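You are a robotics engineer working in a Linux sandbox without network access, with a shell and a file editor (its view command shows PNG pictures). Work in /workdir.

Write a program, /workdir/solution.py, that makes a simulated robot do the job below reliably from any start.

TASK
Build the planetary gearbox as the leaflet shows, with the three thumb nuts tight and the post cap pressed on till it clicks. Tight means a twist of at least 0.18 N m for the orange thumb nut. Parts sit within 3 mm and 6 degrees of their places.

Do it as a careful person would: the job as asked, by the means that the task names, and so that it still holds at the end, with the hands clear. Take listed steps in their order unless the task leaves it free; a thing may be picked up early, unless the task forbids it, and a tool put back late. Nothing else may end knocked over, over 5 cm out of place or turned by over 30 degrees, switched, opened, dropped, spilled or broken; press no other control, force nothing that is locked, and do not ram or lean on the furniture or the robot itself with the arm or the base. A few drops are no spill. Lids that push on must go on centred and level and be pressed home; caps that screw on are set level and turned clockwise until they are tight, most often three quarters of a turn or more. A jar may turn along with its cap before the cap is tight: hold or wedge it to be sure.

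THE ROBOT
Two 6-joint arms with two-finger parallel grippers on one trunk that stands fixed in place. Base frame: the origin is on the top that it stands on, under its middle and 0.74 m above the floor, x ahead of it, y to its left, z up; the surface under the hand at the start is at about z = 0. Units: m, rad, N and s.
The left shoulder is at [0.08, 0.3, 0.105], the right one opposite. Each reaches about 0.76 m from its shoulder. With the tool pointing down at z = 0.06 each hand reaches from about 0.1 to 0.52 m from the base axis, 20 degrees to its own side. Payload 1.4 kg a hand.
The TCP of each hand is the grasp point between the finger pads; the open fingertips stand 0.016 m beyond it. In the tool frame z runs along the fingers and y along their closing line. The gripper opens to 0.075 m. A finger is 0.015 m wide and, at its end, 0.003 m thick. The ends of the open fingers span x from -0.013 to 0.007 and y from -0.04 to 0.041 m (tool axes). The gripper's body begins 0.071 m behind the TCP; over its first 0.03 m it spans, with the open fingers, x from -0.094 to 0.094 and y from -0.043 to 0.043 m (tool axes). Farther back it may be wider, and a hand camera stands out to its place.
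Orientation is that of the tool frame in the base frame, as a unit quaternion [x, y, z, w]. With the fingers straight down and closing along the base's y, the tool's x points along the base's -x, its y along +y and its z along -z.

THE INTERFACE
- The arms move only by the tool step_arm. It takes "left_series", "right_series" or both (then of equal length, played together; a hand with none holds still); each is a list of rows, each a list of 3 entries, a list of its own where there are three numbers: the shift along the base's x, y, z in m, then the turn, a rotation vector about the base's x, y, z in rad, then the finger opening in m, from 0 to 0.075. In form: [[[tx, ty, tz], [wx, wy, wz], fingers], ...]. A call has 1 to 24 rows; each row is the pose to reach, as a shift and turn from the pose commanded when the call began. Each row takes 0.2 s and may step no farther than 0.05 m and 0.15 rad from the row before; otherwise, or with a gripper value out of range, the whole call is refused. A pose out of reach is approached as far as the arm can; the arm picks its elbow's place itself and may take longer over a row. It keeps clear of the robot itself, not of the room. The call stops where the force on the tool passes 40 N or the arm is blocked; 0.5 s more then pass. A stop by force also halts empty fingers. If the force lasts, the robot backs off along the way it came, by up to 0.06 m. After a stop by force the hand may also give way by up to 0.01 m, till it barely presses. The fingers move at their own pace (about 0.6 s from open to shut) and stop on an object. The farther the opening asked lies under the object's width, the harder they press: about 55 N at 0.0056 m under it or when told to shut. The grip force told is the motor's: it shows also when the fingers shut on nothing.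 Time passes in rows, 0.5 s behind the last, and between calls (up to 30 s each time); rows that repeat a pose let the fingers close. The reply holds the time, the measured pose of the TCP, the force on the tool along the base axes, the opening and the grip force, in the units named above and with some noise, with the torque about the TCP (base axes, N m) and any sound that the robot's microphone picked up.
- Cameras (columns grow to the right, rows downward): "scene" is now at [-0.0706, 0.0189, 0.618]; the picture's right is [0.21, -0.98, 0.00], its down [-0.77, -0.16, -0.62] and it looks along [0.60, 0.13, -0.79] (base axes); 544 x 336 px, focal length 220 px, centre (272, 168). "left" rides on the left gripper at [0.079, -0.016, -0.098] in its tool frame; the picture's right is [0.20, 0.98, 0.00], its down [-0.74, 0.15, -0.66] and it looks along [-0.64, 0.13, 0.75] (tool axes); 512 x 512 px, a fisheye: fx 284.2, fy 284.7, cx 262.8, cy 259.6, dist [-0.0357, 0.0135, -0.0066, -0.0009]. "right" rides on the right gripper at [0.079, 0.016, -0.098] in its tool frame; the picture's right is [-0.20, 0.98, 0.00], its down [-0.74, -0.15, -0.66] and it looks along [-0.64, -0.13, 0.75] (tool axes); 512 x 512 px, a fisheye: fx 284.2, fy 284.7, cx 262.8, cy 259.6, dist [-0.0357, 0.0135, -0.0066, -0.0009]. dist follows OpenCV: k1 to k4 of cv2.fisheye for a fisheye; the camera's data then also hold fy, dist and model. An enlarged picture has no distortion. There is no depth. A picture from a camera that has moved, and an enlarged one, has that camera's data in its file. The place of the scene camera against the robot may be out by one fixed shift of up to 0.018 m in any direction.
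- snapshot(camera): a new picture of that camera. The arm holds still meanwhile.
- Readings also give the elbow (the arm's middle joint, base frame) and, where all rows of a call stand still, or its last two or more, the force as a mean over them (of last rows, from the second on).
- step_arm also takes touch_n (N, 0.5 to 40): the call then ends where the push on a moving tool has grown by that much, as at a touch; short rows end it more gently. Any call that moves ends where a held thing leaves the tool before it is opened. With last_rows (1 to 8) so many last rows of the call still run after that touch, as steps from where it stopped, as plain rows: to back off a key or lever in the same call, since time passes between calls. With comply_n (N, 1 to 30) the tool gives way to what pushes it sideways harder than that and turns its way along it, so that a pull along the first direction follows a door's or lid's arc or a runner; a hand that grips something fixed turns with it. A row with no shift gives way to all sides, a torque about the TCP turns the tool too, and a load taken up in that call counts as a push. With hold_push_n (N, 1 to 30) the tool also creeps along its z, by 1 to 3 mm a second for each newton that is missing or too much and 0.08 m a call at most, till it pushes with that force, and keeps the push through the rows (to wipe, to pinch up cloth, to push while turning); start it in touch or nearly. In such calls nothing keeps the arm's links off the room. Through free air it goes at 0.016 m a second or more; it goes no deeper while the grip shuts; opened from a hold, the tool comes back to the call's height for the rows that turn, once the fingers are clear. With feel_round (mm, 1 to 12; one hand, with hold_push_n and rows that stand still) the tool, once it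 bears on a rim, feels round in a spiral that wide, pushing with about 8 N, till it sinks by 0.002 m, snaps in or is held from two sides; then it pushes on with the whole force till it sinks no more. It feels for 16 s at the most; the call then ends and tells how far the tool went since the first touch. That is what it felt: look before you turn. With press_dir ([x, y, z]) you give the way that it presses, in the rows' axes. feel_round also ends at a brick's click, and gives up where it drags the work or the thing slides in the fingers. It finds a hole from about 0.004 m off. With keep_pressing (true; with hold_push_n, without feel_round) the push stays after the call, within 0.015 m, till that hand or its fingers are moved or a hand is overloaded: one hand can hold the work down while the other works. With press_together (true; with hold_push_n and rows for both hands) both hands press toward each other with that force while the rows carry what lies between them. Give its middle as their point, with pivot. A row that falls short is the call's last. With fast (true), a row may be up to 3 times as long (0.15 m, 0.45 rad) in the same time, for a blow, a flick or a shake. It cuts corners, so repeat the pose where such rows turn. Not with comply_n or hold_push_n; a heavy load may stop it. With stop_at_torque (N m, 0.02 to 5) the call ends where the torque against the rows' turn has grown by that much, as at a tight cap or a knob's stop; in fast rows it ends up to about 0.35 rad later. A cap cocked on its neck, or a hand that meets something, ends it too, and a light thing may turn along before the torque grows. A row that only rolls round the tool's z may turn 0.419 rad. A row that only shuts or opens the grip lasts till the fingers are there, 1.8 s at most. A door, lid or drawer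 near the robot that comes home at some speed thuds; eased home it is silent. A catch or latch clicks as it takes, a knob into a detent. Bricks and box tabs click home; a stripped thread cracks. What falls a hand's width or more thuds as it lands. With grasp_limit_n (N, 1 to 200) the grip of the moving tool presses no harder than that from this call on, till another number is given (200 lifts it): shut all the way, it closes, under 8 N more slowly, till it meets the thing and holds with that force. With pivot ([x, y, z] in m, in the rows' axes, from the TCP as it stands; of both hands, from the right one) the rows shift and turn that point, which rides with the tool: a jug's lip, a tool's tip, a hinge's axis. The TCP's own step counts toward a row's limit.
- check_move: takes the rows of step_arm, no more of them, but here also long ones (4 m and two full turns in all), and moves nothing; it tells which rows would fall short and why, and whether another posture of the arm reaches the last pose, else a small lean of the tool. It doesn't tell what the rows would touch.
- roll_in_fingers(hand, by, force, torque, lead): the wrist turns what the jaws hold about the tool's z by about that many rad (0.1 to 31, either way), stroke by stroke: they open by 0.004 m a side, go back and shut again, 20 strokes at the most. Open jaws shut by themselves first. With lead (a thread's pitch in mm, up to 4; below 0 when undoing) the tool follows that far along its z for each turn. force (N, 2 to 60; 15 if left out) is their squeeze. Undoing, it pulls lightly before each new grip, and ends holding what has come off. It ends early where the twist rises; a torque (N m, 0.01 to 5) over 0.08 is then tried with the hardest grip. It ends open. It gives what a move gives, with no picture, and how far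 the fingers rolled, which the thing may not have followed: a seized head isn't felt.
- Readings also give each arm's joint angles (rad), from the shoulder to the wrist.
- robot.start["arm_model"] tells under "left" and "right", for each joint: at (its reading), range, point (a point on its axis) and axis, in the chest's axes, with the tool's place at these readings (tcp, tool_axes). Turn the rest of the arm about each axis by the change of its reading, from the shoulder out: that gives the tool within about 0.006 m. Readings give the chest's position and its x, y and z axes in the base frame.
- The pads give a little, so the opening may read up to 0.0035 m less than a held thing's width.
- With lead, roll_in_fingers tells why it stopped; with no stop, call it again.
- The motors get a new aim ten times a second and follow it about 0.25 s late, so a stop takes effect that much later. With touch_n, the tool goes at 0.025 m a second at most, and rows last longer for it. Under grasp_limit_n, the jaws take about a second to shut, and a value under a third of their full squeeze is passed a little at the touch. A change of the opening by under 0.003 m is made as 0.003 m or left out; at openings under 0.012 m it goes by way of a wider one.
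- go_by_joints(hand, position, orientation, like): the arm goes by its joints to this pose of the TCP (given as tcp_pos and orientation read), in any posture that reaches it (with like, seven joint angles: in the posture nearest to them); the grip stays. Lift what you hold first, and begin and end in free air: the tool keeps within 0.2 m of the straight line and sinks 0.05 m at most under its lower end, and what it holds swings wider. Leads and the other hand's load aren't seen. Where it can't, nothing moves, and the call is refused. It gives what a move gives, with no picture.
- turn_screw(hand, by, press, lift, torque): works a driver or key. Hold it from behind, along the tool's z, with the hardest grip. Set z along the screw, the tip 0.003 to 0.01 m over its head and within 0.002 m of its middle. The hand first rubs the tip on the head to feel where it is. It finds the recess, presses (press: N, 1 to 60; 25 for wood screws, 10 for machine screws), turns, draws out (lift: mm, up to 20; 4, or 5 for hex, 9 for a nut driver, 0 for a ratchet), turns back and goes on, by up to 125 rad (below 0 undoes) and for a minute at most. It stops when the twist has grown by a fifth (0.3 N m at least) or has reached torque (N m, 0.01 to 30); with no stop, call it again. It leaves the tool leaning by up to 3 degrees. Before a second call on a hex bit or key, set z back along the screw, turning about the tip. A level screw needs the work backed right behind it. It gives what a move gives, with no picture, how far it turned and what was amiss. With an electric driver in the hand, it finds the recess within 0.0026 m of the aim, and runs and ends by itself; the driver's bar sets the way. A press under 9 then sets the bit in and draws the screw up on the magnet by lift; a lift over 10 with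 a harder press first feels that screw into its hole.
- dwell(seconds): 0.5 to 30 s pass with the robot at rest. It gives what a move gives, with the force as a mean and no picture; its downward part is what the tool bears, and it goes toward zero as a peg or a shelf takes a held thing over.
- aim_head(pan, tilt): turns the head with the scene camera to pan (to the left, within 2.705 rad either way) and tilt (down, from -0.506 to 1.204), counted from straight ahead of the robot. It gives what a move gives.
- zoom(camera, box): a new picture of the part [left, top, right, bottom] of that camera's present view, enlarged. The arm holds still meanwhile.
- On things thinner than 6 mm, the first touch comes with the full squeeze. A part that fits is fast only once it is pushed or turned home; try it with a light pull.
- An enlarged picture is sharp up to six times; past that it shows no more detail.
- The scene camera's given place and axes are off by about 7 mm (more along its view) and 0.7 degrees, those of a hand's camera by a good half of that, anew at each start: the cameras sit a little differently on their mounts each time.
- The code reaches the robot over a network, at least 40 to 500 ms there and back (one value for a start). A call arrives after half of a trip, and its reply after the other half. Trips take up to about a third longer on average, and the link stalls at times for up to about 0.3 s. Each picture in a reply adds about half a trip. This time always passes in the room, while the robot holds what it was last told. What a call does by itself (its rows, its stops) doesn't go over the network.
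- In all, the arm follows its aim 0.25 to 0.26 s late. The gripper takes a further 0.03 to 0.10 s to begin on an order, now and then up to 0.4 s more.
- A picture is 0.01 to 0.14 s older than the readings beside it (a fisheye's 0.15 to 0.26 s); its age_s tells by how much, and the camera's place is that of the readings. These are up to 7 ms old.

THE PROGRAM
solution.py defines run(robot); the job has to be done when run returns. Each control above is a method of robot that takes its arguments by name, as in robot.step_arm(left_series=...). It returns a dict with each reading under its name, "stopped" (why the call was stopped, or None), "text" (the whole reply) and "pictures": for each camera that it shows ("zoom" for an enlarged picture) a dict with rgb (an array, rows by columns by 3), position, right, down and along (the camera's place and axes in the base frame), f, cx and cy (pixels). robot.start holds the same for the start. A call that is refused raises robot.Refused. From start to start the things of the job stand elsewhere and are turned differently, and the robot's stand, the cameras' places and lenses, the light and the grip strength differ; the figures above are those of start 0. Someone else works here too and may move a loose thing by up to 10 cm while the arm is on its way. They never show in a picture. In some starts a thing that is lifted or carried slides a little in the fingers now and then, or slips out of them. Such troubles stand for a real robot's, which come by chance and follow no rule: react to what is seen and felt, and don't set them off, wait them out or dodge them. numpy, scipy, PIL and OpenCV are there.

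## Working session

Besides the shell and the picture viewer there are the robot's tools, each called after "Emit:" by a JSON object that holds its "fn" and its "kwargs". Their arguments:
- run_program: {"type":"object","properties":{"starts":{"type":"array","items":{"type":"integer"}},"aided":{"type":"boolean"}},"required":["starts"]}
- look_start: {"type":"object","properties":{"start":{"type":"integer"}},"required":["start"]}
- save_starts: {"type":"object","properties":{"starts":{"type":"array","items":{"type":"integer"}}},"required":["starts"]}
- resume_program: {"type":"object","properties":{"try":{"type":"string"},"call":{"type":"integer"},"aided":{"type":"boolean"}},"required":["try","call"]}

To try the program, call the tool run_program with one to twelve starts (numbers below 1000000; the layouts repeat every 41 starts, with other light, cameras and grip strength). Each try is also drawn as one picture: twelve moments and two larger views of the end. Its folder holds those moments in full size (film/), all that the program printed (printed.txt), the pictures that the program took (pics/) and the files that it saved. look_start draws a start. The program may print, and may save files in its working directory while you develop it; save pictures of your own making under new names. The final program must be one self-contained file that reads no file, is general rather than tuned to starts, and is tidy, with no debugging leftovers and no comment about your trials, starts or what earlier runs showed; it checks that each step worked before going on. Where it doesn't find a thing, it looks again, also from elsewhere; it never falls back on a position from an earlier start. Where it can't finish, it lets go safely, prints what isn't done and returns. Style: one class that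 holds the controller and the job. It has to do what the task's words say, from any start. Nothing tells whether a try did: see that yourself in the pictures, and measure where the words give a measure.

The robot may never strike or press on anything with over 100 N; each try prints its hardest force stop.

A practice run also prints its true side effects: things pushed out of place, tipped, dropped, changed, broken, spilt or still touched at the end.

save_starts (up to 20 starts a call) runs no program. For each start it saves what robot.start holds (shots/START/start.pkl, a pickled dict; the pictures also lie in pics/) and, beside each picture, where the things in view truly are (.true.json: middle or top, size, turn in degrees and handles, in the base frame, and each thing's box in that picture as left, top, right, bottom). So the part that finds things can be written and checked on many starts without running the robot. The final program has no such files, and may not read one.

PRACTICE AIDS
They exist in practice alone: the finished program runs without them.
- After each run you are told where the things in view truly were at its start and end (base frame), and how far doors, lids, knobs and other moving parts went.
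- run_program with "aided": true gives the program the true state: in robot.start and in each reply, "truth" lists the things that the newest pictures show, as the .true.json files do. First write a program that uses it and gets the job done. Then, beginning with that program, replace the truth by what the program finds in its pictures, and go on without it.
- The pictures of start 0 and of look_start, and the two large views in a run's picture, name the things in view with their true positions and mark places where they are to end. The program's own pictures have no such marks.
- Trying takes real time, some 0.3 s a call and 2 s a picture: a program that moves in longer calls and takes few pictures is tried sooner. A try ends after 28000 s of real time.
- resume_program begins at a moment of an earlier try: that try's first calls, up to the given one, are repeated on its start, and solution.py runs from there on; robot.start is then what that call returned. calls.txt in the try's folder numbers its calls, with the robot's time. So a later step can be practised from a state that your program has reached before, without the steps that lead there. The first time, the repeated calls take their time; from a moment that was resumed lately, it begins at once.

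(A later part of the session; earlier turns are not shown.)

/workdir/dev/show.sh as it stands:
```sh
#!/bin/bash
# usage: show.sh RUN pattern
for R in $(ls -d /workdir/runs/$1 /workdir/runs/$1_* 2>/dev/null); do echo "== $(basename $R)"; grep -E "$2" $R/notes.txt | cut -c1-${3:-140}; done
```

Emit:
{"fn": "run_program", "kwargs": {"starts": [87,82,83,85,88,97,46,89], "aided": true}}

```text
start 87: the program ran to its end; ended at 2240 s after 1402 calls; force stops 0; side effects: none; picture: runs/034_start87/film.png
truly, at the start (base frame, m): gearbox base middle [0.31, 0.195, 0.045], turned -98.0 degrees; sealed bearing middle [0.291, 0.45, 0.005], turned 103.0 degrees; planet carrier middle [0.169, 0.268, 0.016], turned -108.0 degrees; ring gear middle [0.411, 0.421, 0.024], turned 86.0 degrees; planet gear middle [0.307, 0.54, 0.014], turned -11.0 degrees; planet gear middle [0.245, 0.394, 0.014], turned 166.0 degrees; planet gear middle [0.121, 0.505, 0.014], turned -114.0 degrees; sun gear middle [0.467, 0.211, 0.025], turned 153.0 degrees; three-armed cover middle [0.388, -0.064, 0.004], turned 157.0 degrees; hand crank middle [0.267, 0.019, 0.018], turned 103.0 degrees; orange thumb nut middle [0.26, -0.042, 0.008], turned -13.0 degrees; orange thumb nut middle [0.078, 0.158, 0.008], turned -107.0 degrees; orange thumb nut middle [0.452, 0.126, 0.008], turned 13.0 degrees; post cap middle [0.435, 0.296, 0.008], turned 36.0 degrees; yellow fuse middle [0.395, -0.248, 0.017], turned -90.0 degrees; radio module middle [0.445, -0.248, 0.024], turned -90.0 degrees
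truly, at the end (base frame, m): gearbox base middle [0.309, 0.195, 0.045], turned -98.0 degrees; sealed bearing middle [0.301, 0.197, 0.015], turned 50.0 degrees; planet carrier middle [0.293, 0.198, 0.035], turned -98.0 degrees; ring gear middle [0.298, 0.204, 0.034], turned 22.0 degrees; planet gear middle [0.312, 0.169, 0.041], turned -8.0 degrees; planet gear middle [0.271, 0.201, 0.041], turned 111.0 degrees; planet gear middle [0.319, 0.22, 0.041], turned -128.0 degrees; sun gear middle [0.301, 0.196, 0.052], turned 173.0 degrees; three-armed cover middle [0.291, 0.184, 0.062], turned 141.0 degrees; hand crank middle [0.299, 0.182, 0.086], turned -98.0 degrees; orange thumb nut middle [0.262, 0.148, 0.074], turned 22.0 degrees; orange thumb nut middle [0.278, 0.254, 0.074], turned -76.0 degrees; orange thumb nut middle [0.362, 0.187, 0.074], turned 97.0 degrees; post cap middle [0.3, 0.196, 0.087], turned 41.0 degrees; fan cover middle [0.41, -0.418, 0.034], turned -90.0 degrees; terminal plug middle [0.345, -0.248, 0.019], turned -90.0 degrees
The gearbox is built.

start 82: the program crashed; ended at 2327 s after 1933 calls; force stops 0; side effects: gb nut2 is still touched; picture: runs/034_start82/film.png
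truly, at the start (base frame, m): gearbox base middle [0.408, 0.011, 0.045], turned -179.0 degrees; sealed bearing middle [0.22, 0.308, 0.005], turned -121.0 degrees; planet carrier middle [0.286, 0.167, 0.016], turned -156.0 degrees; ring gear middle [0.396, 0.404, 0.024], turned 6.0 degrees; planet gear middle [0.433, 0.251, 0.014], turned 36.0 degrees; planet gear middle [0.074, 0.157, 0.014], turned 63.0 degrees; planet gear middle [0.247, 0.473, 0.014], turned -177.0 degrees; sun gear middle [0.15, -0.02, 0.025], turned -165.0 degrees; three-armed cover middle [0.331, -0.175, 0.004], turned -172.0 degrees; hand crank middle [0.343, 0.282, 0.018], turned 84.0 degrees; orange thumb nut middle [0.207, 0.027, 0.008], turned -112.0 degrees; orange thumb nut middle [0.114, -0.171, 0.008], turned 164.0 degrees; orange thumb nut middle [0.185, 0.083, 0.008], turned 62.0 degrees; post cap middle [0.374, 0.212, 0.008], turned 122.0 degrees; driver module middle [0.395, -0.283, 0.019], turned -90.0 degrees; yellow fuse middle [0.395, -0.348, 0.017], turned -90.0 degrees
truly, at the end (base frame, m): gearbox base middle [0.407, 0.012, 0.045], turned -178.0 degrees; sealed bearing middle [0.407, 0.021, 0.015], turned -180.0 degrees; planet carrier middle [0.407, 0.029, 0.035], turned -178.0 degrees; ring gear middle [0.413, 0.025, 0.034], turned -58.0 degrees; planet gear middle [0.406, 0.051, 0.041], turned -59.0 degrees; planet gear middle [0.382, 0.005, 0.041], turned 0.0 degrees; planet gear middle [0.434, 0.007, 0.041], turned 61.0 degrees; sun gear middle [0.407, 0.021, 0.052], turned -88.0 degrees; three-armed cover middle [0.408, 0.006, 0.062], turned -178.0 degrees; hand crank middle [0.343, 0.282, 0.018], turned 84.0 degrees; orange thumb nut middle [0.409, -0.041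, 0.074], turned -158.0 degrees; orange thumb nut middle [0.114, -0.171, 0.008], turned 164.0 degrees; orange thumb nut middle [0.459, 0.054, 0.074], turned 88.0 degrees; post cap middle [0.374, 0.212, 0.008], turned 122.0 degrees; leaflet middle [0.604, 0.122, 0.133], turned -90.0 degrees; driver module middle [0.395, -0.283, 0.019], turned -90.0 degrees
a pose is out of reach
a pose is out of reach
left arm: stopped in row 15 (left hand): the held thing left the tool; the commanded pose is now the measured one
left arm: stopped in row 20 (left hand): the held thing left the tool; the commanded pose is now the measured one
the base is not where it was
left arm: stopped in row 15 (left hand): the held thing left the tool; the commanded pose is now the measured one
left arm: stopped in row 21 (left hand): the held thing left the tool; the commanded pose is now the measured one
Traceback (most recent call last):
  File "solution.py", line 4, in run
    try: g.build()
         ~~~~~~~^^
  File "/tmp/built_7948.py", line 1944, in build
    self.mount(*step)
    ~~~~~~~~~~^^^^^^^
  File "<string>", line 32, in mount
  File "/tmp/built_7948.py", line 1902, in mount
    self.back_off()
    ~~~~~~~~~~~~~^^
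  File "/tmp/built_7948.py", line 1876, in back_off
    self.set_fingers(arm, min(arm.width + RELEASE_SLACK, OPEN))
    ~~~~~~~~~~~~~~~~^^^^^^^^^^^^^^^^^^^^^^^^^^^^^^^^^^^^^^^^^^^
  File "/tmp/built_7948.py", line 1102, in set_fingers
    self.command(arm, [arm.aim], grasp_limit_n=force)
    ~~~~~~~~~~~~^^^^^^^^^^^^^^^^^^^^^^^^^^^^^^^^^^^^^
  File "/tmp/built_7948.py", line 1032, in command
    reply = self.ask('step_arm', **self.series(arm, aims[first:first + 24], arm.opening), **options)
  File "<string>", line 34, in ask
RuntimeError: dev guard

start 83: the program ran to its end; ended at 2244 s after 2012 calls; force stops 0; side effects: none; picture: runs/034_start83/film.png
truly, at the start (base frame, m): gearbox base middle [0.266, 0.024, 0.045], turned 168.0 degrees; sealed bearing middle [0.208, 0.347, 0.005], turned -136.0 degrees; planet carrier middle [0.201, 0.201, 0.016], turned 66.0 degrees; ring gear middle [0.354, 0.207, 0.024], turned 3.0 degrees; planet gear middle [0.097, 0.098, 0.014], turned 11.0 degrees; planet gear middle [0.125, -0.096, 0.014], turned 31.0 degrees; planet gear middle [0.399, 0.08, 0.014], turned -149.0 degrees; sun gear middle [0.11, 0.193, 0.025], turned -157.0 degrees; three-armed cover middle [0.382, -0.223, 0.004], turned -167.0 degrees; hand crank middle [0.236, -0.144, 0.018], turned 48.0 degrees; orange thumb nut middle [0.388, -0.066, 0.008], turned 102.0 degrees; orange thumb nut middle [0.113, -0.025, 0.008], turned 80.0 degrees; orange thumb nut middle [0.135, -0.232, 0.008], turned 38.0 degrees; post cap middle [0.274, 0.356, 0.008], turned -174.0 degrees; driver module middle [0.395, -0.383, 0.019], turned -90.0 degrees; driver module middle [0.345, -0.383, 0.019], turned -90.0 degrees
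truly, at the end (base frame, m): gearbox base middle [0.265, 0.024, 0.045], turned 169.0 degrees; planet carrier middle [0.272, 0.027, 0.035], turned 47.0 degrees; ring gear middle [0.274, 0.035, 0.034], turned -71.0 degrees; planet gear middle [0.238, 0.023, 0.041], turned -42.0 degrees; planet gear middle [0.289, 0.012, 0.041], turned 110.0 degrees; planet gear middle [0.273, 0.062, 0.041], turned 111.0 degrees; sun gear middle [0.267, 0.032, 0.052], turned 167.0 degrees; three-armed cover middle [0.263, 0.017, 0.062], turned 169.0 degrees; hand crank middle [0.253, 0.036, 0.086], turned 167.0 degrees; orange thumb nut middle [0.255, -0.028, 0.074], turned 111.0 degrees; orange thumb nut middle [0.325, 0.052, 0.074], turned 8.0 degrees; orange thumb nut middle [0.22, 0.073, 0.074], turned 65.0 degrees; post cap middle [0.267, 0.032, 0.087], turned -158.0 degrees; driver module middle [0.345, -0.383, 0.019], turned -90.0 degrees; driver module middle [0.395, -0.383, 0.019], turned -90.0 degrees; driver module middle [0.295, -0.383, 0.019], turned -90.0 degrees
a pose is out of reach
the crank is not where it was
The gearbox is built.

start 85: the program ran to its end; ended at 1919 s after 1720 calls; force stops 0; side effects: none; picture: runs/034_start85/film.png
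truly, at the start (base frame, m): gearbox base middle [0.304, 0.328, 0.045], turned -89.0 degrees; sealed bearing middle [0.388, 0.489, 0.005], turned -154.0 degrees; planet carrier middle [0.277, 0.483, 0.016], turned 105.0 degrees; ring gear middle [0.411, 0.602, 0.024], turned -76.0 degrees; planet gear middle [0.152, 0.345, 0.014], turned -170.0 degrees; planet gear middle [0.161, 0.473, 0.014], turned 142.0 degrees; planet gear middle [0.089, 0.583, 0.014], turned 54.0 degrees; sun gear middle [0.248, 0.178, 0.025], turned 180.0 degrees; three-armed cover middle [0.375, 0.083, 0.004], turned -11.0 degrees; hand crank middle [0.422, 0.2, 0.018], turned -30.0 degrees; orange thumb nut middle [0.194, 0.031, 0.008], turned 143.0 degrees; orange thumb nut middle [0.214, 0.101, 0.008], turned 160.0 degrees; orange thumb nut middle [0.44, 0.272, 0.008], turned -133.0 degrees; post cap middle [-0.004, 0.421, 0.008], turned -171.0 degrees; fan cover middle [0.41, -0.318, 0.034], turned -90.0 degrees; controller base middle [0.26, -0.318, 0.025], turned -90.0 degrees
truly, at the end (base frame, m): gearbox base middle [0.304, 0.327, 0.045], turned -89.0 degrees; ring gear middle [0.303, 0.328, 0.034], turned -89.0 degrees; planet gear middle [0.265, 0.328, 0.041], turned 30.0 degrees; planet gear middle [0.31, 0.301, 0.041], turned 62.0 degrees; sun gear middle [0.295, 0.327, 0.052], turned -180.0 degrees; three-armed cover middle [0.287, 0.34, 0.062], turned 31.0 degrees; hand crank middle [0.422, 0.2, 0.018], turned -30.0 degrees; orange thumb nut middle [0.263, 0.38, 0.074], turned -158.0 degrees; orange thumb nut middle [0.116, 0.034, 0.012], turned 49.0 degrees; orange thumb nut middle [0.357, 0.328, 0.074], turned -36.0 degrees; post cap middle [-0.004, 0.421, 0.008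], turned -171.0 degrees; fan cover middle [0.41, -0.318, 0.034], turned -90.0 degrees; leaflet middle [0.604, -0.318, 0.133], turned -90.0 degrees
the nut slipped out of the fingers
the nut is not where it was
Stopped because the nut is not to be found. Not done: nut, crank, cap.

start 88: the program crashed; ended at 2021 s after 4789 calls; force stops 0; side effects: none; picture: runs/034_start88/film.png
truly, at the start (base frame, m): gearbox base middle [0.294, 0.044, 0.045], turned -76.0 degrees; sealed bearing middle [0.155, 0.215, 0.005], turned -125.0 degrees; planet carrier middle [0.148, 0.005, 0.016], turned -105.0 degrees; ring gear middle [0.389, 0.27, 0.024], turned 88.0 degrees; planet gear middle [0.162, 0.127, 0.014], turned 82.0 degrees; planet gear middle [0.285, 0.318, 0.014], turned 77.0 degrees; planet gear middle [0.258, 0.237, 0.014], turned -27.0 degrees; sun gear middle [0.175, -0.102, 0.025], turned 158.0 degrees; three-armed cover middle [0.362, -0.215, 0.004], turned 43.0 degrees; hand crank middle [0.16, -0.194, 0.018], turned 158.0 degrees; orange thumb nut middle [0.155, -0.324, 0.008], turned 100.0 degrees; orange thumb nut middle [0.436, -0.053, 0.008], turned 125.0 degrees; orange thumb nut middle [0.244, -0.095, 0.008], turned 93.0 degrees; post cap middle [0.331, -0.087, 0.008], turned 28.0 degrees; driver module middle [0.395, -0.383, 0.019], turned -90.0 degrees; driver module middle [0.345, -0.383, 0.019], turned -90.0 degrees
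truly, at the end (base frame, m): gearbox base middle [0.294, 0.044, 0.045], turned -76.0 degrees; planet carrier middle [0.278, 0.04, 0.035], turned -77.0 degrees; ring gear middle [0.279, 0.047, 0.034], turned 45.0 degrees; planet gear middle [0.256, 0.035, 0.041], turned 74.0 degrees; planet gear middle [0.294, 0.071, 0.041], turned -43.0 degrees; planet gear middle [0.306, 0.02, 0.041], turned -104.0 degrees; sun gear middle [0.285, 0.041, 0.052], turned -166.0 degrees; three-armed cover middle [0.273, 0.053, 0.062], turned 44.0 degrees; hand crank middle [0.16, -0.194, 0.018], turned 158.0 degrees; orange thumb nut middle [0.155, -0.324, 0.008], turned 100.0 degrees; orange thumb nut middle [0.242, 0.086, 0.074], turned 72.0 degrees; orange thumb nut middle [0.345, 0.057, 0.074], turned 90.0 degrees; post cap middle [0.331, -0.087, 0.008], turned 28.0 degrees; leaflet middle [0.603, 0.011, 0.133], turned -92.0 degrees; driver module middle [0.345, -0.383, 0.019], turned -90.0 degrees; driver module middle [0.395, -0.383, 0.019], turned -90.0 degrees
the bearing slipped out of the fingers
there is no free way for the left arm
the grip on the ring failed
no hand can take the nut to its place
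no hand can take the nut to its place
no hand can take the nut to its place
no hand can take the nut to its place
no hand can take the nut to its place
no hand can take the nut to its place
no hand can take the nut to its place
Traceback (most recent call last):
  File "solution.py", line 4, in run
    try: g.build()
         ~~~~~~~^^
  File "/tmp/built_7958.py", line 1944, in build
    self.mount(*step)
    ~~~~~~~~~~^^^^^^^
  File "<string>", line 32, in mount
  File "/tmp/built_7958.py", line 1902, in mount
    self.back_off()
    ~~~~~~~~~~~~~^^
  File "/tmp/built_7958.py", line 1890, in back_off
    self.rest()
    ~~~~~~~~~^^
  File "/tmp/built_7958.py", line 1116, in rest
    self.ask('dwell', seconds=0.5)
    ~~~~~~~~^^^^^^^^^^^^^^^^^^^^^^
  File "<string>", line 34, in ask
RuntimeError: dev guard

start 97: the program ran to its end; ended at 2170 s after 1439 calls; force stops 0; side effects: none; picture: runs/034_start97/film.png
truly, at the start (base frame, m): gearbox base middle [0.333, 0.185, 0.045], turned -86.0 degrees; sealed bearing middle [0.145, 0.185, 0.005], turned 172.0 degrees; planet carrier middle [0.268, 0.473, 0.016], turned 155.0 degrees; ring gear middle [0.452, 0.421, 0.024], turned -84.0 degrees; planet gear middle [0.295, 0.31, 0.014], turned -72.0 degrees; planet gear middle [0.161, 0.279, 0.014], turned 171.0 degrees; planet gear middle [0.303, 0.384, 0.014], turned 109.0 degrees; sun gear middle [0.242, 0.068, 0.025], turned -146.0 degrees; three-armed cover middle [0.151, -0.079, 0.004], turned -161.0 degrees; hand crank middle [0.313, 0.002, 0.018], turned -10.0 degrees; orange thumb nut middle [0.412, 0.04, 0.008], turned 17.0 degrees; orange thumb nut middle [0.477, 0.034, 0.008], turned 34.0 degrees; orange thumb nut middle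 [0.282, -0.049, 0.008], turned -8.0 degrees; post cap middle [0.494, 0.207, 0.008], turned -132.0 degrees; terminal plug middle [0.395, -0.298, 0.019], turned -90.0 degrees; yellow fuse middle [0.445, -0.298, 0.017], turned -90.0 degrees
truly, at the end (base frame, m): gearbox base middle [0.333, 0.185, 0.045], turned -87.0 degrees; sealed bearing middle [0.324, 0.184, 0.015], turned 144.0 degrees; planet carrier middle [0.327, 0.192, 0.035], turned 153.0 degrees; ring gear middle [0.32, 0.178, 0.034], turned 153.0 degrees; planet gear middle [0.294, 0.183, 0.041], turned -88.0 degrees; planet gear middle [0.34, 0.16, 0.041], turned 35.0 degrees; planet gear middle [0.337, 0.212, 0.041], turned 123.0 degrees; sun gear middle [0.324, 0.184, 0.052], turned -86.0 degrees; three-armed cover middle [0.339, 0.186, 0.062], turned -87.0 degrees; hand crank middle [0.325, 0.17, 0.086], turned -86.0 degrees; orange thumb nut middle [0.386, 0.188, 0.074], turned -132.0 degrees; orange thumb nut middle [0.29, 0.237, 0.074], turned -19.0 degrees; orange thumb nut middle [0.296, 0.129, 0.074], turned 1.0 degrees; post cap middle [0.324, 0.185, 0.087], turned -85.0 degrees; plug-in relay middle [0.345, -0.298, 0.019], turned -90.0 degrees; terminal plug middle [0.395, -0.298, 0.019], turned -90.0 degrees
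the bearing slipped out of the fingers
the ring is not in the fingers as it was
the ring is not where it was
The gearbox is built.

start 46: the program crashed; ended at 2103 s after 1588 calls; force stops 0; side effects: none; picture: runs/034_start46/film.png
truly, at the start (base frame, m): gearbox base middle [0.31, 0.195, 0.045], turned -98.0 degrees; sealed bearing middle [0.291, 0.45, 0.005], turned 103.0 degrees; planet carrier middle [0.169, 0.268, 0.016], turned -108.0 degrees; ring gear middle [0.411, 0.421, 0.024], turned 86.0 degrees; planet gear middle [0.307, 0.54, 0.014], turned -11.0 degrees; planet gear middle [0.245, 0.394, 0.014], turned 166.0 degrees; planet gear middle [0.121, 0.505, 0.014], turned -114.0 degrees; sun gear middle [0.467, 0.211, 0.025], turned 153.0 degrees; three-armed cover middle [0.388, -0.064, 0.004], turned 157.0 degrees; hand crank middle [0.267, 0.019, 0.018], turned 103.0 degrees; orange thumb nut middle [0.26, -0.042, 0.008], turned -13.0 degrees; orange thumb nut middle [0.078, 0.158, 0.008], turned -107.0 degrees; orange thumb nut middle [0.452, 0.126, 0.008], turned 13.0 degrees; post cap middle [0.435, 0.296, 0.008], turned 36.0 degrees; yellow fuse middle [0.395, -0.248, 0.017], turned -90.0 degrees; radio module middle [0.445, -0.248, 0.024], turned -90.0 degrees
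truly, at the end (base frame, m): gearbox base middle [0.311, 0.195, 0.045], turned -98.0 degrees; planet carrier middle [0.295, 0.197, 0.035], turned -98.0 degrees; ring gear middle [0.299, 0.203, 0.034], turned 22.0 degrees; planet gear middle [0.313, 0.169, 0.041], turned -129.0 degrees; planet gear middle [0.273, 0.2, 0.041], turned 111.0 degrees; planet gear middle [0.32, 0.22, 0.041], turned -130.0 degrees; sun gear middle [0.302, 0.196, 0.052], turned 173.0 degrees; three-armed cover middle [0.293, 0.184, 0.062], turned 142.0 degrees; hand crank middle [0.301, 0.18, 0.086], turned -98.0 degrees; orange thumb nut middle [0.264, 0.147, 0.074], turned -121.0 degrees; orange thumb nut middle [0.279, 0.253, 0.074], turned -75.0 degrees; orange thumb nut middle [0.364, 0.187, 0.074], turned -152.0 degrees; post cap middle [0.435, 0.296, 0.008], turned 36.0 degrees; leaflet middle [0.604, 0.222, 0.133], turned -90.0 degrees; driver module middle [0.295, -0.183, 0.019], turned -90.0 degrees; driver module middle [0.345, -0.183, 0.019], turned -90.0 degrees
the cover slipped out of the fingers
left arm: stopped in row 1 (left hand): the held thing left the tool; the commanded pose is now the measured one
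left arm: stopped in row 16 (left hand): the held thing left the tool; the commanded pose is now the measured one
no hand can take the cap to its place
no hand can take the cap to its place
no hand can take the cap to its place
no hand can take the cap to its place
no hand can take the cap to its place
no hand can take the cap to its place
no hand can take the cap to its place
Traceback (most recent call last):
  File "solution.py", line 4, in run
    try: g.build()
         ~~~~~~~^^
  File "/tmp/built_7978.py", line 1944, in build
    self.mount(*step)
    ~~~~~~~~~~^^^^^^^
  File "<string>", line 32, in mount
  File "/tmp/built_7978.py", line 1902, in mount
    self.back_off()
    ~~~~~~~~~~~~~^^
  File "/tmp/built_7978.py", line 1890, in back_off
    self.rest()
    ~~~~~~~~~^^
  File "/tmp/built_7978.py", line 1116, in rest
    self.ask('dwell', seconds=0.5)
    ~~~~~~~~^^^^^^^^^^^^^^^^^^^^^^
  File "<string>", line 34, in ask
RuntimeError: dev guard

start 89: the program crashed; ended at 2743 s after 2007 calls; force stops 0; side effects: gb nut0 is still touched; picture: runs/034_start89/film.png
truly, at the start (base frame, m): gearbox base middle [0.287, 0.003, 0.045], turned -95.0 degrees; sealed bearing middle [0.156, 0.167, 0.005], turned 77.0 degrees; planet carrier middle [0.447, -0.083, 0.016], turned 48.0 degrees; ring gear middle [0.368, 0.306, 0.024], turned 31.0 degrees; planet gear middle [0.13, 0.028, 0.014], turned 175.0 degrees; planet gear middle [0.444, 0.158, 0.014], turned 53.0 degrees; planet gear middle [0.173, 0.255, 0.014], turned 72.0 degrees; sun gear middle [0.451, 0.059, 0.025], turned 167.0 degrees; three-armed cover middle [0.426, -0.26, 0.004], turned 133.0 degrees; hand crank middle [0.237, -0.146, 0.018], turned 61.0 degrees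; orange thumb nut middle [0.169, -0.213, 0.008], turned -158.0 degrees; orange thumb nut middle [0.285, -0.24, 0.008], turned 107.0 degrees; orange thumb nut middle [0.147, -0.054, 0.008], turned -148.0 degrees; post cap middle [0.279, 0.162, 0.008], turned -174.0 degrees; driver module middle [0.395, -0.383, 0.019], turned -90.0 degrees; driver module middle [0.345, -0.383, 0.019], turned -90.0 degrees
truly, at the end (base frame, m): gearbox base middle [0.285, 0.003, 0.045], turned -94.0 degrees; sealed bearing middle [0.276, 0.003, 0.015], turned -122.0 degrees; planet carrier middle [0.28, -0.004, 0.035], turned 26.0 degrees; ring gear middle [0.273, 0.011, 0.034], turned 26.0 degrees; planet gear middle [0.247, 0.006, 0.041], turned -153.0 degrees; planet gear middle [0.289, -0.024, 0.041], turned 117.0 degrees; planet gear middle [0.293, 0.028, 0.041], turned 88.0 degrees; sun gear middle [0.277, 0.004, 0.052], turned 175.0 degrees; three-armed cover middle [0.267, -0.009, 0.062], turned 146.0 degrees; hand crank middle [0.237, -0.146, 0.018], turned 61.0 degrees; orange thumb nut middle [0.249, 0.059, 0.074], turned 127.0 degrees; orange thumb nut middle [0.285, -0.24, 0.008], turned 107.0 degrees; orange thumb nut middle [0.338, 0.0, 0.074], turned -114.0 degrees; post cap middle [0.279, 0.162, 0.008], turned -174.0 degrees; leaflet middle [0.615, 0.068, 0.133], turned -90.0 degrees; driver module middle [0.245, -0.383, 0.019], turned -90.0 degrees
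a pose is out of reach
a pose is out of reach
right arm: stopped in row 16 (right hand): the held thing left the tool; the commanded pose is now the measured one
a pose is out of reach
a pose is out of reach
a pose is out of reach
Traceback (most recent call last):
  File "solution.py", line 4, in run
    try: g.build()
         ~~~~~~~^^
  File "/tmp/built_7945.py", line 1944, in build
    self.mount(*step)
    ~~~~~~~~~~^^^^^^^
  File "<string>", line 32, in mount
  File "/tmp/built_7945.py", line 1919, in mount
    self.tighten(part)
    ~~~~~~~~~~~~^^^^^^
  File "/tmp/built_7945.py", line 1771, in tighten
    self.relax(arm)
    ~~~~~~~~~~^^^^^
  File "/tmp/built_7945.py", line 1097, in relax
    self.command(arm, [arm.angles])
    ~~~~~~~~~~~~^^^^^^^^^^^^^^^^^^^
  File "/tmp/built_7945.py", line 1032, in command
    reply = self.ask('step_arm', **self.series(arm, aims[first:first + 24], arm.opening), **options)
  File "<string>", line 34, in ask
RuntimeError: dev guard
```

```bash
cd /workdir; cp -r src data/src_034; dev/show.sh 034 'CHECK|SETBACK|jam|twist|turn back' 130
```

```text
== 034_start46
76 CHECKPOINT bearing t= 87.5 real 96.31 cpu 6.922
140 CHECKPOINT carrier t= 153.8 real 181.6 cpu 8.761
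223 CHECKPOINT ring t= 214.6 real 258 cpu 10.46
294 CHECKPOINT planet t= 278.8 real 340.2 cpu 12.85
383 CHECKPOINT planet t= 339 real 431.7 cpu 16.53
428 CHECKPOINT planet t= 395.4 real 515.2 cpu 20.28
495 CHECKPOINT sun t= 451.7 real 595.3 cpu 23.08
548 turn back 0.102
557 CHECKPOINT cover t= 516.3 real 710.6 cpu 25.71
571 SETBACK the cover slipped out of the fingers
621 CHECKPOINT nut t= 589.2 real 804.1 cpu 29.56
770 SETBACK left arm: stopped in row 1 (left hand): the held thing left the tool; the commanded pose is now the measured one
907 CHECKPOINT nut t= 1180 real 2014 cpu 36.53
1261 CHECKPOINT nut t= 1528 real 2754 cpu 41.11
1418 SETBACK left arm: stopped in row 16 (left hand): the held thing left the tool; the commanded pose is now the measured one
1519 CHECKPOINT crank t= 2009 real 3727 cpu 47.22
1564 turn back 0.03591
1574 CHECKPOINT cap t= 2074 real 3829 cpu 51.02
1574 SETBACK no hand can take the cap to its place
1577 SETBACK no hand can take the cap to its place
1580 SETBACK no hand can take the cap to its place
1582 SETBACK no hand can take the cap to its place
1584 SETBACK no hand can take the cap to its place
1586 SETBACK no hand can take the cap to its place
1588 SETBACK no hand can take the cap to its place
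1588 CHECKPOINT END t= 2103 real 3866 cpu 70.52
== 034_start82
74 CHECKPOINT bearing t= 100.2 real 100.4 cpu 7.828
197 CHECKPOINT carrier t= 181.3 real 199.5 cpu 9.767
262 CHECKPOINT ring t= 251.6 real 294.1 cpu 11.65
317 CHECKPOINT planet t= 317 real 388.4 cpu 13.69
372 CHECKPOINT planet t= 381.8 real 489.7 cpu 18.35
751 CHECKPOINT planet t= 545.8 real 701.1 cpu 27.58
807 CHECKPOINT sun t= 616.7 real 806.6 cpu 31.74
916 jam -0.001696
943 turn back 0.08622
952 CHECKPOINT cover t= 704.3 real 964.3 cpu 34.27
1013 CHECKPOINT nut t= 772.2 real 1071 cpu 36.52
1248 CHECKPOINT nut t= 1166 real 1866 cpu 41.8
1526 SETBACK a pose is out of reach
1557 SETBACK a pose is out of reach
1574 SETBACK left arm: stopped in row 15 (left hand): the held thing left the tool; the commanded pose is now the measured one
1744 SETBACK left arm: stopped in row 20 (left hand): the held thing left the tool; the commanded pose is now the measured one
1757 SETBACK the base is not where it was
1799 SETBACK left arm: stopped in row 15 (left hand): the held thing left the tool; the commanded pose is now the measured one
1933 SETBACK left arm: stopped in row 21 (left hand): the held thing left the tool; the commanded pose is now the measured one
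1933 CHECKPOINT END t= 2327 real 4393 cpu 58.3
== 034_start83
71 CHECKPOINT bearing t= 96 real 99.62 cpu 7.814
172 CHECKPOINT carrier t= 181.1 real 202.3 cpu 9.644
256 CHECKPOINT ring t= 257.7 real 294.1 cpu 11.43
323 CHECKPOINT planet t= 336.1 real 399.2 cpu 13.59
373 CHECKPOINT planet t= 402.2 real 491.2 cpu 17.23
566 CHECKPOINT planet t= 498.3 real 608.5 cpu 21.11
747 CHECKPOINT sun t= 591.9 real 721.7 cpu 25.41
825 SETBACK a pose is out of reach
938 turn back -0.3376
947 CHECKPOINT cover t= 749.1 real 1011 cpu 32.21
1031 CHECKPOINT nut t= 869.5 real 1136 cpu 37.04
1066 jam -0.001039
1084 jam -0.001328
1236 CHECKPOINT nut t= 1250 real 1877 cpu 41.94
1570 CHECKPOINT nut t= 1645 real 2680 cpu 46.76
1848 CHECKPOINT crank t= 2085 real 3598 cpu 52.84
1873 SETBACK the crank is not where it was
1939 turn back -0.02262
1957 CHECKPOINT cap t= 2183 real 3735 cpu 59.01
2012 CHECKPOINT END t= 2244 real 3814 cpu 60.22
== 034_start85
75 CHECKPOINT bearing t= 95.4 real 101.8 cpu 7.418
130 CHECKPOINT carrier t= 154.6 real 171.8 cpu 8.756
186 CHECKPOINT ring t= 213 real 240.1 cpu 10.73
262 CHECKPOINT planet t= 270 real 322.4 cpu 13.15
403 CHECKPOINT planet t= 329.6 real 413.3 cpu 17.47
477 CHECKPOINT planet t= 386.3 real 485.4 cpu 20.4
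527 CHECKPOINT sun t= 439.6 real 552.7 cpu 23.32
589 turn back -0.1249
598 CHECKPOINT cover t= 497.6 real 665.1 cpu 25.42
642 CHECKPOINT nut t= 545.3 real 743.3 cpu 27.07
811 CHECKPOINT nut t= 867 real 1449 cpu 30.88
844 SETBACK the nut slipped out of the fingers
1104 CHECKPOINT nut t= 1249 real 2162 cpu 37.51
1314 SETBACK the nut is not where it was
1720 CHECKPOINT END t= 1919 real 2671 cpu 58.97
== 034_start87
71 CHECKPOINT bearing t= 114.3 real 106.7 cpu 6.66
134 CHECKPOINT carrier t= 206 real 212.9 cpu 9.671
216 CHECKPOINT ring t= 296.6 real 310.1 cpu 11.43
279 CHECKPOINT planet t= 379.5 real 398.7 cpu 13.6
370 CHECKPOINT planet t= 476.8 real 505.4 cpu 17.96
421 CHECKPOINT planet t= 553.6 real 599.9 cpu 21.34
487 CHECKPOINT sun t= 633.4 real 700 cpu 24.34
539 turn back 0.06613
548 CHECKPOINT cover t= 721.1 real 893.2 cpu 26.77
592 CHECKPOINT nut t= 787.8 real 983.2 cpu 29.04
760 CHECKPOINT nut t= 1186 real 1729 cpu 33.13
1114 CHECKPOINT nut t= 1665 real 2603 cpu 38.2
1292 CHECKPOINT crank t= 2066 real 3388 cpu 42.09
1330 jam -0.0008646
1345 turn back 0.03149
1354 CHECKPOINT cap t= 2164 real 3537 cpu 46.47
1402 CHECKPOINT END t= 2240 real 3647 cpu 49.4
== 034_start88
86 CHECKPOINT bearing t= 121.6 real 117.3 cpu 7.943
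172 SETBACK the bearing slipped out of the fingers
281 SETBACK there is no free way for the left arm
464 CHECKPOINT carrier t= 302.3 real 340.1 cpu 14.82
551 CHECKPOINT ring t= 367.8 real 411.4 cpu 16.66
566 SETBACK the grip on the ring failed
624 CHECKPOINT planet t= 456.2 real 511.7 cpu 19.94
737 CHECKPOINT planet t= 520 real 593.4 cpu 23.24
818 CHECKPOINT planet t= 585 real 672.7 cpu 26.45
886 CHECKPOINT sun t= 651.2 real 783.2 cpu 30.11
999 turn back -0.1357
1008 CHECKPOINT cover t= 732.2 real 932 cpu 32.91
1051 CHECKPOINT nut t= 782.4 real 1005 cpu 35.28
1226 CHECKPOINT nut t= 1114 real 1710 cpu 39.05
1256 jam -0.0009708
1407 CHECKPOINT nut t= 1461 real 2472 cpu 43.79
1746 SETBACK no hand can take the nut to its place
2153 SETBACK no hand can take the nut to its place
2713 SETBACK no hand can take the nut to its place
3346 SETBACK no hand can take the nut to its place
3824 SETBACK no hand can take the nut to its place
4247 SETBACK no hand can take the nut to its place
4789 SETBACK no hand can take the nut to its place
4789 CHECKPOINT END t= 1934 real 3319 cpu 107.3
== 034_start89
72 CHECKPOINT bearing t= 109.5 real 105.4 cpu 7.631
253 CHECKPOINT carrier t= 230.2 real 241.1 cpu 13.13
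309 CHECKPOINT ring t= 303.9 real 323.5 cpu 15.12
363 CHECKPOINT planet t= 374.2 real 415.3 cpu 17.3
589 CHECKPOINT planet t= 484.8 real 538.3 cpu 22.91
635 CHECKPOINT planet t= 549.1 real 628.3 cpu 25.85
759 CHECKPOINT sun t= 635.9 real 744.1 cpu 32.44
798 twist 0.13
807 turn back -0.276
816 CHECKPOINT cover t= 716.1 real 959.4 cpu 34.53
901 CHECKPOINT nut t= 842.6 real 1094 cpu 40.15
1193 CHECKPOINT nut t= 1235 real 1830 cpu 46.97
1342 jam -0.0012
1502 SETBACK a pose is out of reach
1544 SETBACK a pose is out of reach
1562 SETBACK right arm: stopped in row 16 (right hand): the held thing left the tool; the commanded pose is now the measured one
1594 SETBACK a pose is out of reach
1735 SETBACK a pose is out of reach
1879 SETBACK a pose is out of reach
2007 CHECKPOINT END t= 2743 real 4800 cpu 63.68
== 034_start97
62 CHECKPOINT bearing t= 94.7 real 93.3 cpu 6.317
211 SETBACK the bearing slipped out of the fingers
279 CHECKPOINT carrier t= 258.9 real 257.3 cpu 9.446
333 CHECKPOINT ring t= 334.9 real 348.3 cpu 11.12
353 SETBACK the ring is not in the fingers as it was
374 SETBACK the ring is not where it was
437 CHECKPOINT planet t= 479.6 real 522.5 cpu 20.46
503 CHECKPOINT planet t= 556.1 real 608.6 cpu 24.13
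641 CHECKPOINT planet t= 668.8 real 737.4 cpu 29.43
689 CHECKPOINT sun t= 736.1 real 830.9 cpu 32.22
734 turn back 0.008787
741 CHECKPOINT cover t= 813.2 real 954.6 cpu 34.51
813 CHECKPOINT nut t= 885.7 real 1035 cpu 36.15
843 jam -0.001088
996 CHECKPOINT nut t= 1279 real 1778 cpu 40.05
1187 CHECKPOINT nut t= 1665 real 2577 cpu 43.98
1356 CHECKPOINT crank t= 2044 real 3350 cpu 47.83
1389 turn back -0.003002
1396 CHECKPOINT cap t= 2104 real 3434 cpu 50.71
1439 CHECKPOINT END t= 2170 real 3502 cpu 52.47
```

View /workdir/runs/034_start87/film.png

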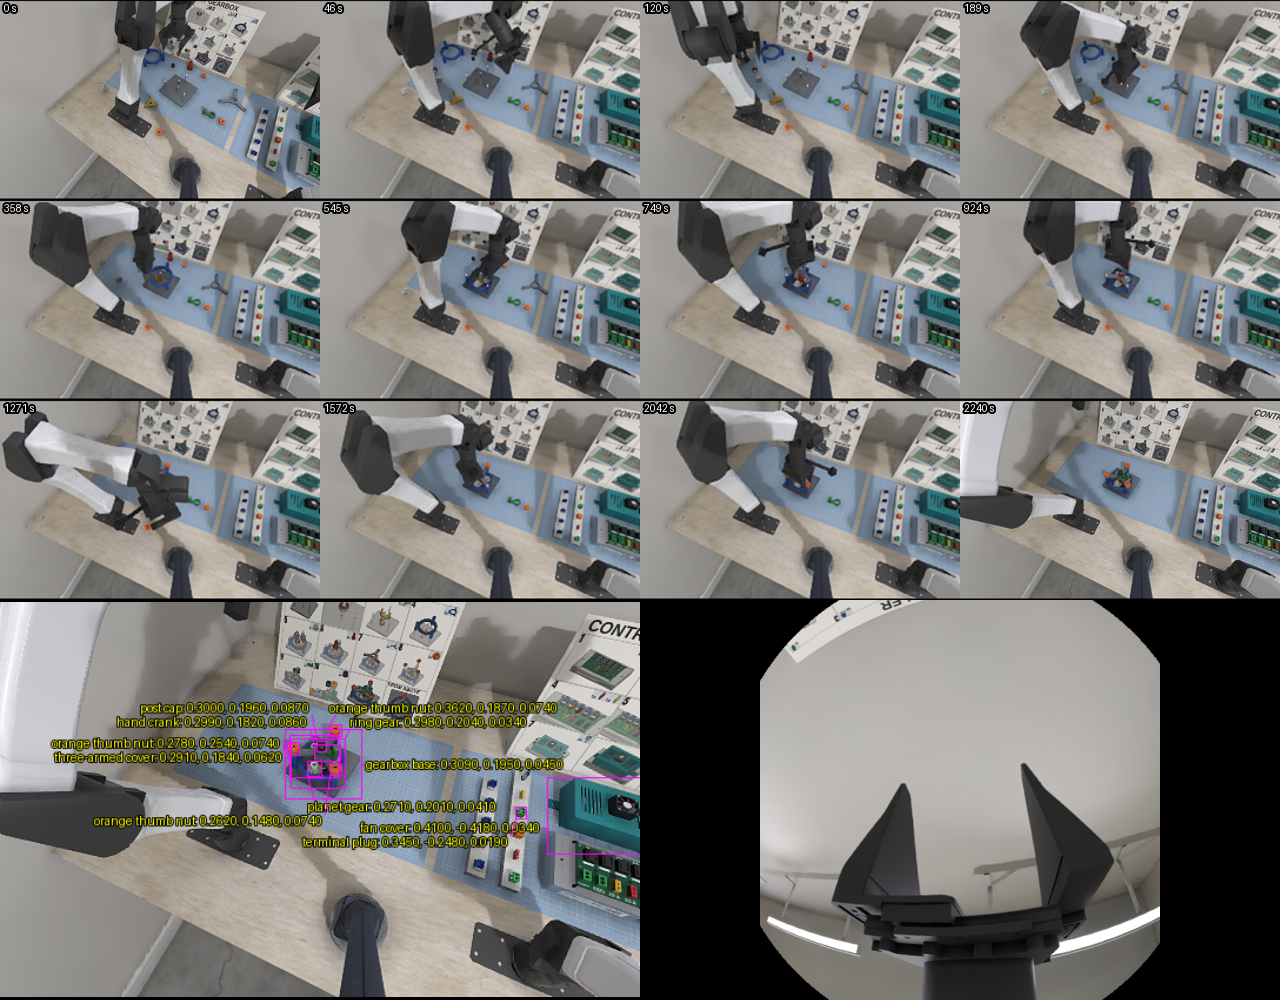

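```bash
cd /workdir; awk '$1>1440 && $1<1800' runs/034_start82/notes.txt | grep -vE ' (base|fine|held|lower|feel) ' | cut -c1-150 | head -90
```

```text
1446 at nut [0.3 -1.1 -0.5|0.4 0.3 0.0]
1448 turn 0.09 [0.2 3.9 -3.4|0.7 -1.8 1.3]
1455 at nut [-1.2 0.7 -3.3|0.7 0.7 -0.1]
1457 turn 0.08 [0.4 3.5 -4.3|0.3 -1.7 1.2]
1464 at nut [-3.6 1.1 -5.1|1.1 1.1 -0.2]
1466 turn 0.07 [0.7 3.5 -4.3|0.7 -1.2 1.0]
1473 at nut [0.2 -0.2 -1.1|0.3 0.4 -0.2]
1475 turn 0.02 [0.9 3.1 -3.8|0.7 -1.7 0.9]
1482 at nut [-2.4 1.5 -3.5|0.8 0.8 -0.1]
1484 turn 0.07 [0.3 3.7 -4.2|0.7 -1.6 1.2]
1491 at nut [-2.7 1.1 -4.6|0.8 1.0 -0.1]
1493 turn 0.02 [0.3 2.3 -3.3|0.3 -1.5 0.9]
1500 at nut [-2.7 1.0 -4.4|0.7 1.0 -0.1]
1502 turn 0.09 [0.7 2.7 -3.5|0.2 -1.7 1.1]
1509 at nut [-2.2 1.7 -5.0|0.9 1.0 -0.0]
1511 turn 0.07 [2.4 -5.0 -2.3|-1.7 -2.0 -0.3]
1518 at nut [-2.1 0.5 -4.0|1.0 0.8 -0.0]
1520 tight 0.25 0.34 [-1.4 1.1 -4.3|0.3 0.2 1.2]
1521 tight 0.25 0.34 [-1.4 1.1 -4.3|0.1 -0.1 1.1]
1522 tight 0.39 0.34 [-1.8 0.6 -4.0|0.2 0.3 2.2]
1523 tight 0.4 0.34 [-1.7 0.8 -3.8|-0.0 0.2 2.3]
1526 SETBACK a pose is out of reach
1533 on pin nut  (474.7 55.2 66.8 y-160.0 t0.1) 0.7061  [0.1 0.1 0.3|-0.1 0.0 19.1]
1533 stroke left 6.807 4.712 0.45
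1540 at nut [1.3 -0.3 -0.4|-0.2 -0.1 0.3]
1542 turn 0.23 [2.3 -1.8 -0.4|-0.7 -0.2 1.3]
1549 at nut [0.3 -0.3 -0.1|0.1 0.0 0.2]
1551 tight 0.15 0.4 [0.1 1.0 -0.5|0.1 -0.3 1.1]
1552 tight 0.37 0.4 [-0.3 -0.0 -0.7|-0.3 -0.5 2.0]
1553 tight 0.44 0.4 [0.5 1.0 -0.8|-0.3 -0.2 2.2]
1554 tight 0.52 0.4 [0.0 0.3 -0.6|-0.3 0.0 2.6]
1557 SETBACK a pose is out of reach
1565 on pin nut  (476.0 56.3 66.1 y-167.8 t0.1) 0.7299  [-0.0 0.0 -0.1|-0.1 0.0 11.5]
1565 stroke left 6.807 4.712 0.45
1572 at nut [0.2 0.8 -1.4|0.7 0.1 0.1]
1582 on pin nut  (475.0 54.7 65.7 y-167.7 t0.4) 0.7141  [0.1 0.2 -0.3|-0.4 -0.0 11.6]
1582 stroke left 6.807 4.712 0.45
1589 at nut [-0.7 -0.2 -1.3|0.1 0.2 -0.0]
1591 turn 0.12 [1.0 3.4 -0.7|0.9 -0.4 1.1]
1598 at nut [-1.4 1.2 -1.4|0.1 0.8 0.1]
1600 turn 0.11 [1.4 3.8 -0.8|0.8 -0.4 0.9]
1607 at nut [-0.3 -0.2 0.3|-0.1 0.3 -0.3]
1609 turn 0.14 [1.4 3.2 0.2|0.6 -0.8 0.9]
1616 at nut [-2.7 3.1 -5.0|0.4 1.4 0.2]
1618 turn 0.14 [1.5 2.8 -1.2|0.8 -0.4 1.1]
1625 at nut [0.0 0.4 -1.1|-0.1 0.4 -0.1]
1627 turn 0.04 [1.7 4.0 -0.4|1.2 -0.3 0.9]
1634 at nut [0.0 -0.6 -0.6|0.1 0.3 -0.0]
1636 turn 0.15 [1.7 3.6 -1.4|0.8 -0.6 1.0]
1643 at nut [-0.2 -0.2 0.7|0.0 0.4 -0.1]
1645 turn 0.03 [1.5 3.4 -1.4|0.6 -0.5 0.9]
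1652 at nut [-0.4 -0.1 -0.1|-0.1 0.4 -0.2]
1654 turn 0.09 [2.5 -0.5 -0.8|-0.2 -0.4 0.8]
1661 at nut [-0.0 -0.7 0.0|-0.1 0.4 -0.1]
1663 turn 0.09 [1.4 2.8 -1.3|1.1 -0.7 0.8]
1670 at nut [-0.3 0.4 -0.3|-0.3 0.5 0.2]
1672 turn 0.04 [1.6 4.1 -0.4|0.7 -0.6 0.9]
1679 at nut [-0.4 0.6 -0.2|-0.1 0.5 0.2]
1681 turn 0.05 [1.8 4.1 -1.0|0.9 -0.5 0.9]
1688 at nut [-1.1 1.2 -1.6|0.2 0.6 -0.0]
1690 turn 0.06 [1.6 2.7 -1.7|0.7 -0.3 1.0]
1697 at nut [-0.3 -0.0 0.1|-0.1 0.4 0.0]
1699 turn 0.04 [1.4 3.7 -1.0|0.8 -0.6 1.0]
1706 at nut [0.5 -0.9 -0.6|-0.1 0.3 0.0]
1708 turn 0.05 [1.8 3.0 -1.7|0.7 -0.4 1.0]
1715 at nut [0.9 -0.9 -0.0|-0.2 0.2 0.0]
1717 turn 0.06 [1.5 4.1 -1.2|1.1 -0.6 1.1]
1724 at nut [1.1 -0.3 1.1|-0.2 -0.0 -0.1]
1726 turn 0.06 [2.2 2.0 -1.2|0.4 -0.6 0.7]
1733 at nut [0.9 -0.1 -0.5|-0.1 0.2 0.2]
1735 turn 0.08 [1.0 2.6 -1.1|0.8 -0.8 1.0]
1742 at nut [-0.4 0.8 -0.4|0.0 0.4 -0.1]
1752 on pin nut  (474.9 56.1 66.1 y-169.0 t0.1) 0.7003  [-0.1 -0.0 -0.1|-0.1 0.1 9.9]
1752 stroke left 6.807 4.712 0.45
1779 examine nut  (485.1 -66.3 0.0 y1.0 t0.0) 0.2509  0.2111 0.35
1790 on pin nut  (475.1 56.3 66.7 y-168.8 t0.2) 0.7045  [-0.1 -0.2 0.3|-0.2 -0.1 10.0]
1790 stroke left 6.807 4.712 0.45
1797 at nut [1.3 -0.2 1.3|1.0 -0.4 0.4]
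```

```bash
cd /workdir; dev/show.sh 034 ' stroke ' ; awk '$1>1380 && $1<1900' runs/034_start89/notes.txt | grep -vE ' (base|fine|held|lower|feel|at nut) ' | cut -c1-150 | head -70
```

```text
== 034_start46
660 stroke left 8.029 3.84 0.225
778 stroke left 8.029 3.84 0.225
1132 stroke left 8.203 4.014 0.225
1309 stroke left 7.679 3.491 0.225
1430 stroke left 7.679 3.491 0.225
== 034_start82
1067 stroke right 8.029 5.76 0.225
1340 stroke left 6.807 4.712 0.45
1533 stroke left 6.807 4.712 0.45
1565 stroke left 6.807 4.712 0.45
1582 stroke left 6.807 4.712 0.45
1752 stroke left 6.807 4.712 0.45
1790 stroke left 6.807 4.712 0.45
1807 stroke left 6.807 4.712 0.45
== 034_start83
1107 stroke right 9.25 5.236 0.225
1440 stroke left 7.505 3.491 0.225
1686 stroke right 9.425 5.411 0
== 034_start85
681 stroke left 8.378 4.189 0.225
973 stroke left 8.727 4.538 0.225
== 034_start87
631 stroke left 8.029 3.84 0.225
986 stroke left 8.203 4.014 0.225
1162 stroke left 7.679 3.491 0.225
== 034_start88
1095 stroke left 7.505 3.491 0.225
1278 stroke left 7.505 3.316 0.225
== 034_start89
1064 stroke left 7.33 3.491 0
1364 stroke right 9.25 5.585 0
1509 stroke right 9.25 5.585 0
1552 stroke right 9.25 5.585 0
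1570 stroke right 9.25 5.585 0
1601 stroke right 9.25 5.585 0
1743 stroke right 9.25 5.585 0
1887 stroke right 9.25 5.585 0
== 034_start97
866 stroke left 8.029 3.84 0.225
1058 stroke left 8.029 3.84 0.225
1227 stroke left 7.679 3.491 0.225
1385 turn 0.04 [-1.2 0.8 -0.4|-0.0 -0.1 1.0]
1396 turn 0.07 [-2.1 1.6 0.0|-0.1 -0.4 0.5]
1407 turn 0.06 [-2.1 1.2 -1.6|-0.1 -0.1 0.9]
1418 turn 0.01 [-2.4 1.6 -0.5|0.0 0.3 1.0]
1429 turn 0.04 [-2.5 1.8 -0.7|-0.0 -0.1 1.0]
1440 turn 0.04 [-2.2 1.7 -0.3|0.1 0.2 1.0]
1451 turn 0.04 [-2.5 2.0 -0.3|-0.0 0.1 0.8]
1462 turn 0.03 [-0.7 0.5 -2.4|-0.4 -0.2 1.1]
1473 turn 0.06 [-1.2 1.0 -0.6|-0.4 -0.5 1.0]
1484 turn 0.16 [-1.8 1.7 -0.5|0.0 -0.3 1.3]
1494 tight 0.1 0.32 [-0.9 1.4 0.1|0.3 0.3 1.1]
1495 tight 0.26 0.32 [-0.6 1.2 -0.2|0.2 0.2 1.5]
1496 tight 0.28 0.32 [0.6 0.8 -0.3|0.2 0.3 1.4]
1497 tight 0.31 0.32 [0.6 0.9 -0.3|0.1 0.0 1.9]
1498 tight 0.39 0.32 [0.2 1.0 -0.1|0.1 -0.1 2.1]
1499 tight 0.41 0.32 [1.1 0.5 -0.3|0.1 -0.2 2.5]
1502 SETBACK a pose is out of reach
1509 on pin nut  (242.4 57.0 65.3 y-82.7 t0.1) 0.7029  [0.1 0.1 -0.6|-0.1 0.1 11.6]
1509 stroke right 9.25 5.585 0
1519 turn 0.14 [-1.8 0.3 -0.8|0.4 -0.9 1.3]
1530 turn 0.21 [-1.7 0.5 -0.9|0.4 -1.0 1.6]
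1540 tight 0.45 0.4 [-1.0 1.7 0.8|0.3 0.3 2.7]
1541 tight 0.51 0.4 [-0.9 1.6 0.8|0.3 0.1 2.7]
1544 SETBACK a pose is out of reach
1552 on pin nut  (242.3 56.9 66.1 y-88.1 t0.1) 0.7201  [0.1 -0.1 -0.4|-0.1 0.1 6.0]
1552 stroke right 9.25 5.585 0
1570 on pin nut  (241.6 56.7 65.4 y-88.4 t0.0) 0.7074  [0.2 0.0 -0.4|0.0 -0.0 5.6]
1570 stroke right 9.25 5.585 0
1580 turn 0.22 [-1.7 1.3 2.3|0.1 1.5 1.8]
1590 tight 0.49 0.4 [-0.7 1.9 2.4|0.1 -0.7 3.3]
1591 tight 0.58 0.4 [-1.1 2.3 2.1|0.2 -0.9 3.3]
1594 SETBACK a pose is out of reach
1601 on pin nut  (242.1 57.4 66.4 y-93.4 t0.1) 0.7009  [-0.7 0.4 0.3|0.1 0.0 0.8]
1601 stroke right 9.25 5.585 0
1611 turn 0.1 [-0.2 0.4 -0.3|-0.4 -0.2 1.1]
1622 turn 0.03 [0.1 0.8 0.3|0.0 0.2 1.0]
1633 turn 0.02 [-0.8 0.9 -0.1|-0.0 0.1 1.0]
1644 turn 0.03 [-0.8 0.9 -0.4|-0.4 0.3 1.0]
1655 turn 0.05 [-1.4 1.3 -0.6|-0.3 0.1 0.7]
1666 turn 0.07 [-0.3 0.8 -0.4|-0.2 0.1 0.7]
1677 turn 0.06 [-0.7 1.1 -0.7|-0.0 0.1 1.1]
1688 turn 0.09 [-0.1 0.9 -0.5|0.0 0.2 1.0]
1699 turn 0.04 [-0.8 1.1 -0.7|-0.3 0.2 1.1]
1710 turn 0.07 [-0.9 1.1 -0.3|0.0 -0.0 1.0]
1721 turn 0.04 [0.3 0.4 -0.7|-0.1 0.0 1.1]
1731 tight 0.61 0.33 [-0.9 1.2 -0.6|0.5 -0.2 3.4]
1732 tight 0.67 0.33 [0.2 1.4 -0.7|0.1 -0.2 3.5]
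1735 SETBACK a pose is out of reach
1743 on pin nut  (242.0 57.3 66.3 y-74.1 t0.2) 0.6884  [-0.0 -0.2 -0.1|-0.2 -0.1 20.5]
1743 stroke right 9.25 5.585 0
1754 turn 0.09 [-0.9 1.0 -2.0|-0.3 0.2 1.2]
1765 turn 0.13 [-1.2 1.3 -1.0|0.2 0.2 1.2]
1776 turn 0.1 [-1.2 1.3 -1.2|0.2 0.2 1.3]
1787 turn 0.1 [-1.5 1.5 -1.5|-0.1 0.3 1.2]
1798 turn 0.12 [-1.5 1.4 -1.2|0.0 0.4 1.5]
1809 turn 0.11 [-0.4 1.1 -0.9|0.1 0.2 1.4]
1820 turn 0.09 [-1.1 1.3 -0.9|-0.0 0.1 1.1]
1831 turn 0.13 [-0.9 1.1 -0.9|0.0 0.4 1.2]
1842 turn 0.08 [-1.2 1.3 -0.5|-0.1 0.3 1.2]
1853 turn 0.12 [-1.4 1.1 -1.1|-0.0 0.2 1.1]
1864 turn 0.12 [-1.2 1.3 -1.1|-0.2 0.2 1.3]
1874 tight 0.26 0.39 [0.5 1.2 0.2|0.5 0.0 1.6]
1875 tight 0.52 0.39 [0.3 1.5 0.1|0.3 -0.1 3.1]
1876 tight 0.67 0.39 [0.0 1.7 0.3|0.1 -0.2 4.1]
1879 SETBACK a pose is out of reach
1887 on pin nut  (239.3 57.5 66.2 y-77.1 t0.0) 0.7226  [0.1 -0.0 -0.3|0.0 0.0 16.9]
1887 stroke right 9.25 5.585 0
1897 turn 0.17 [-1.1 0.8 -0.2|-0.3 0.2 1.5]
```

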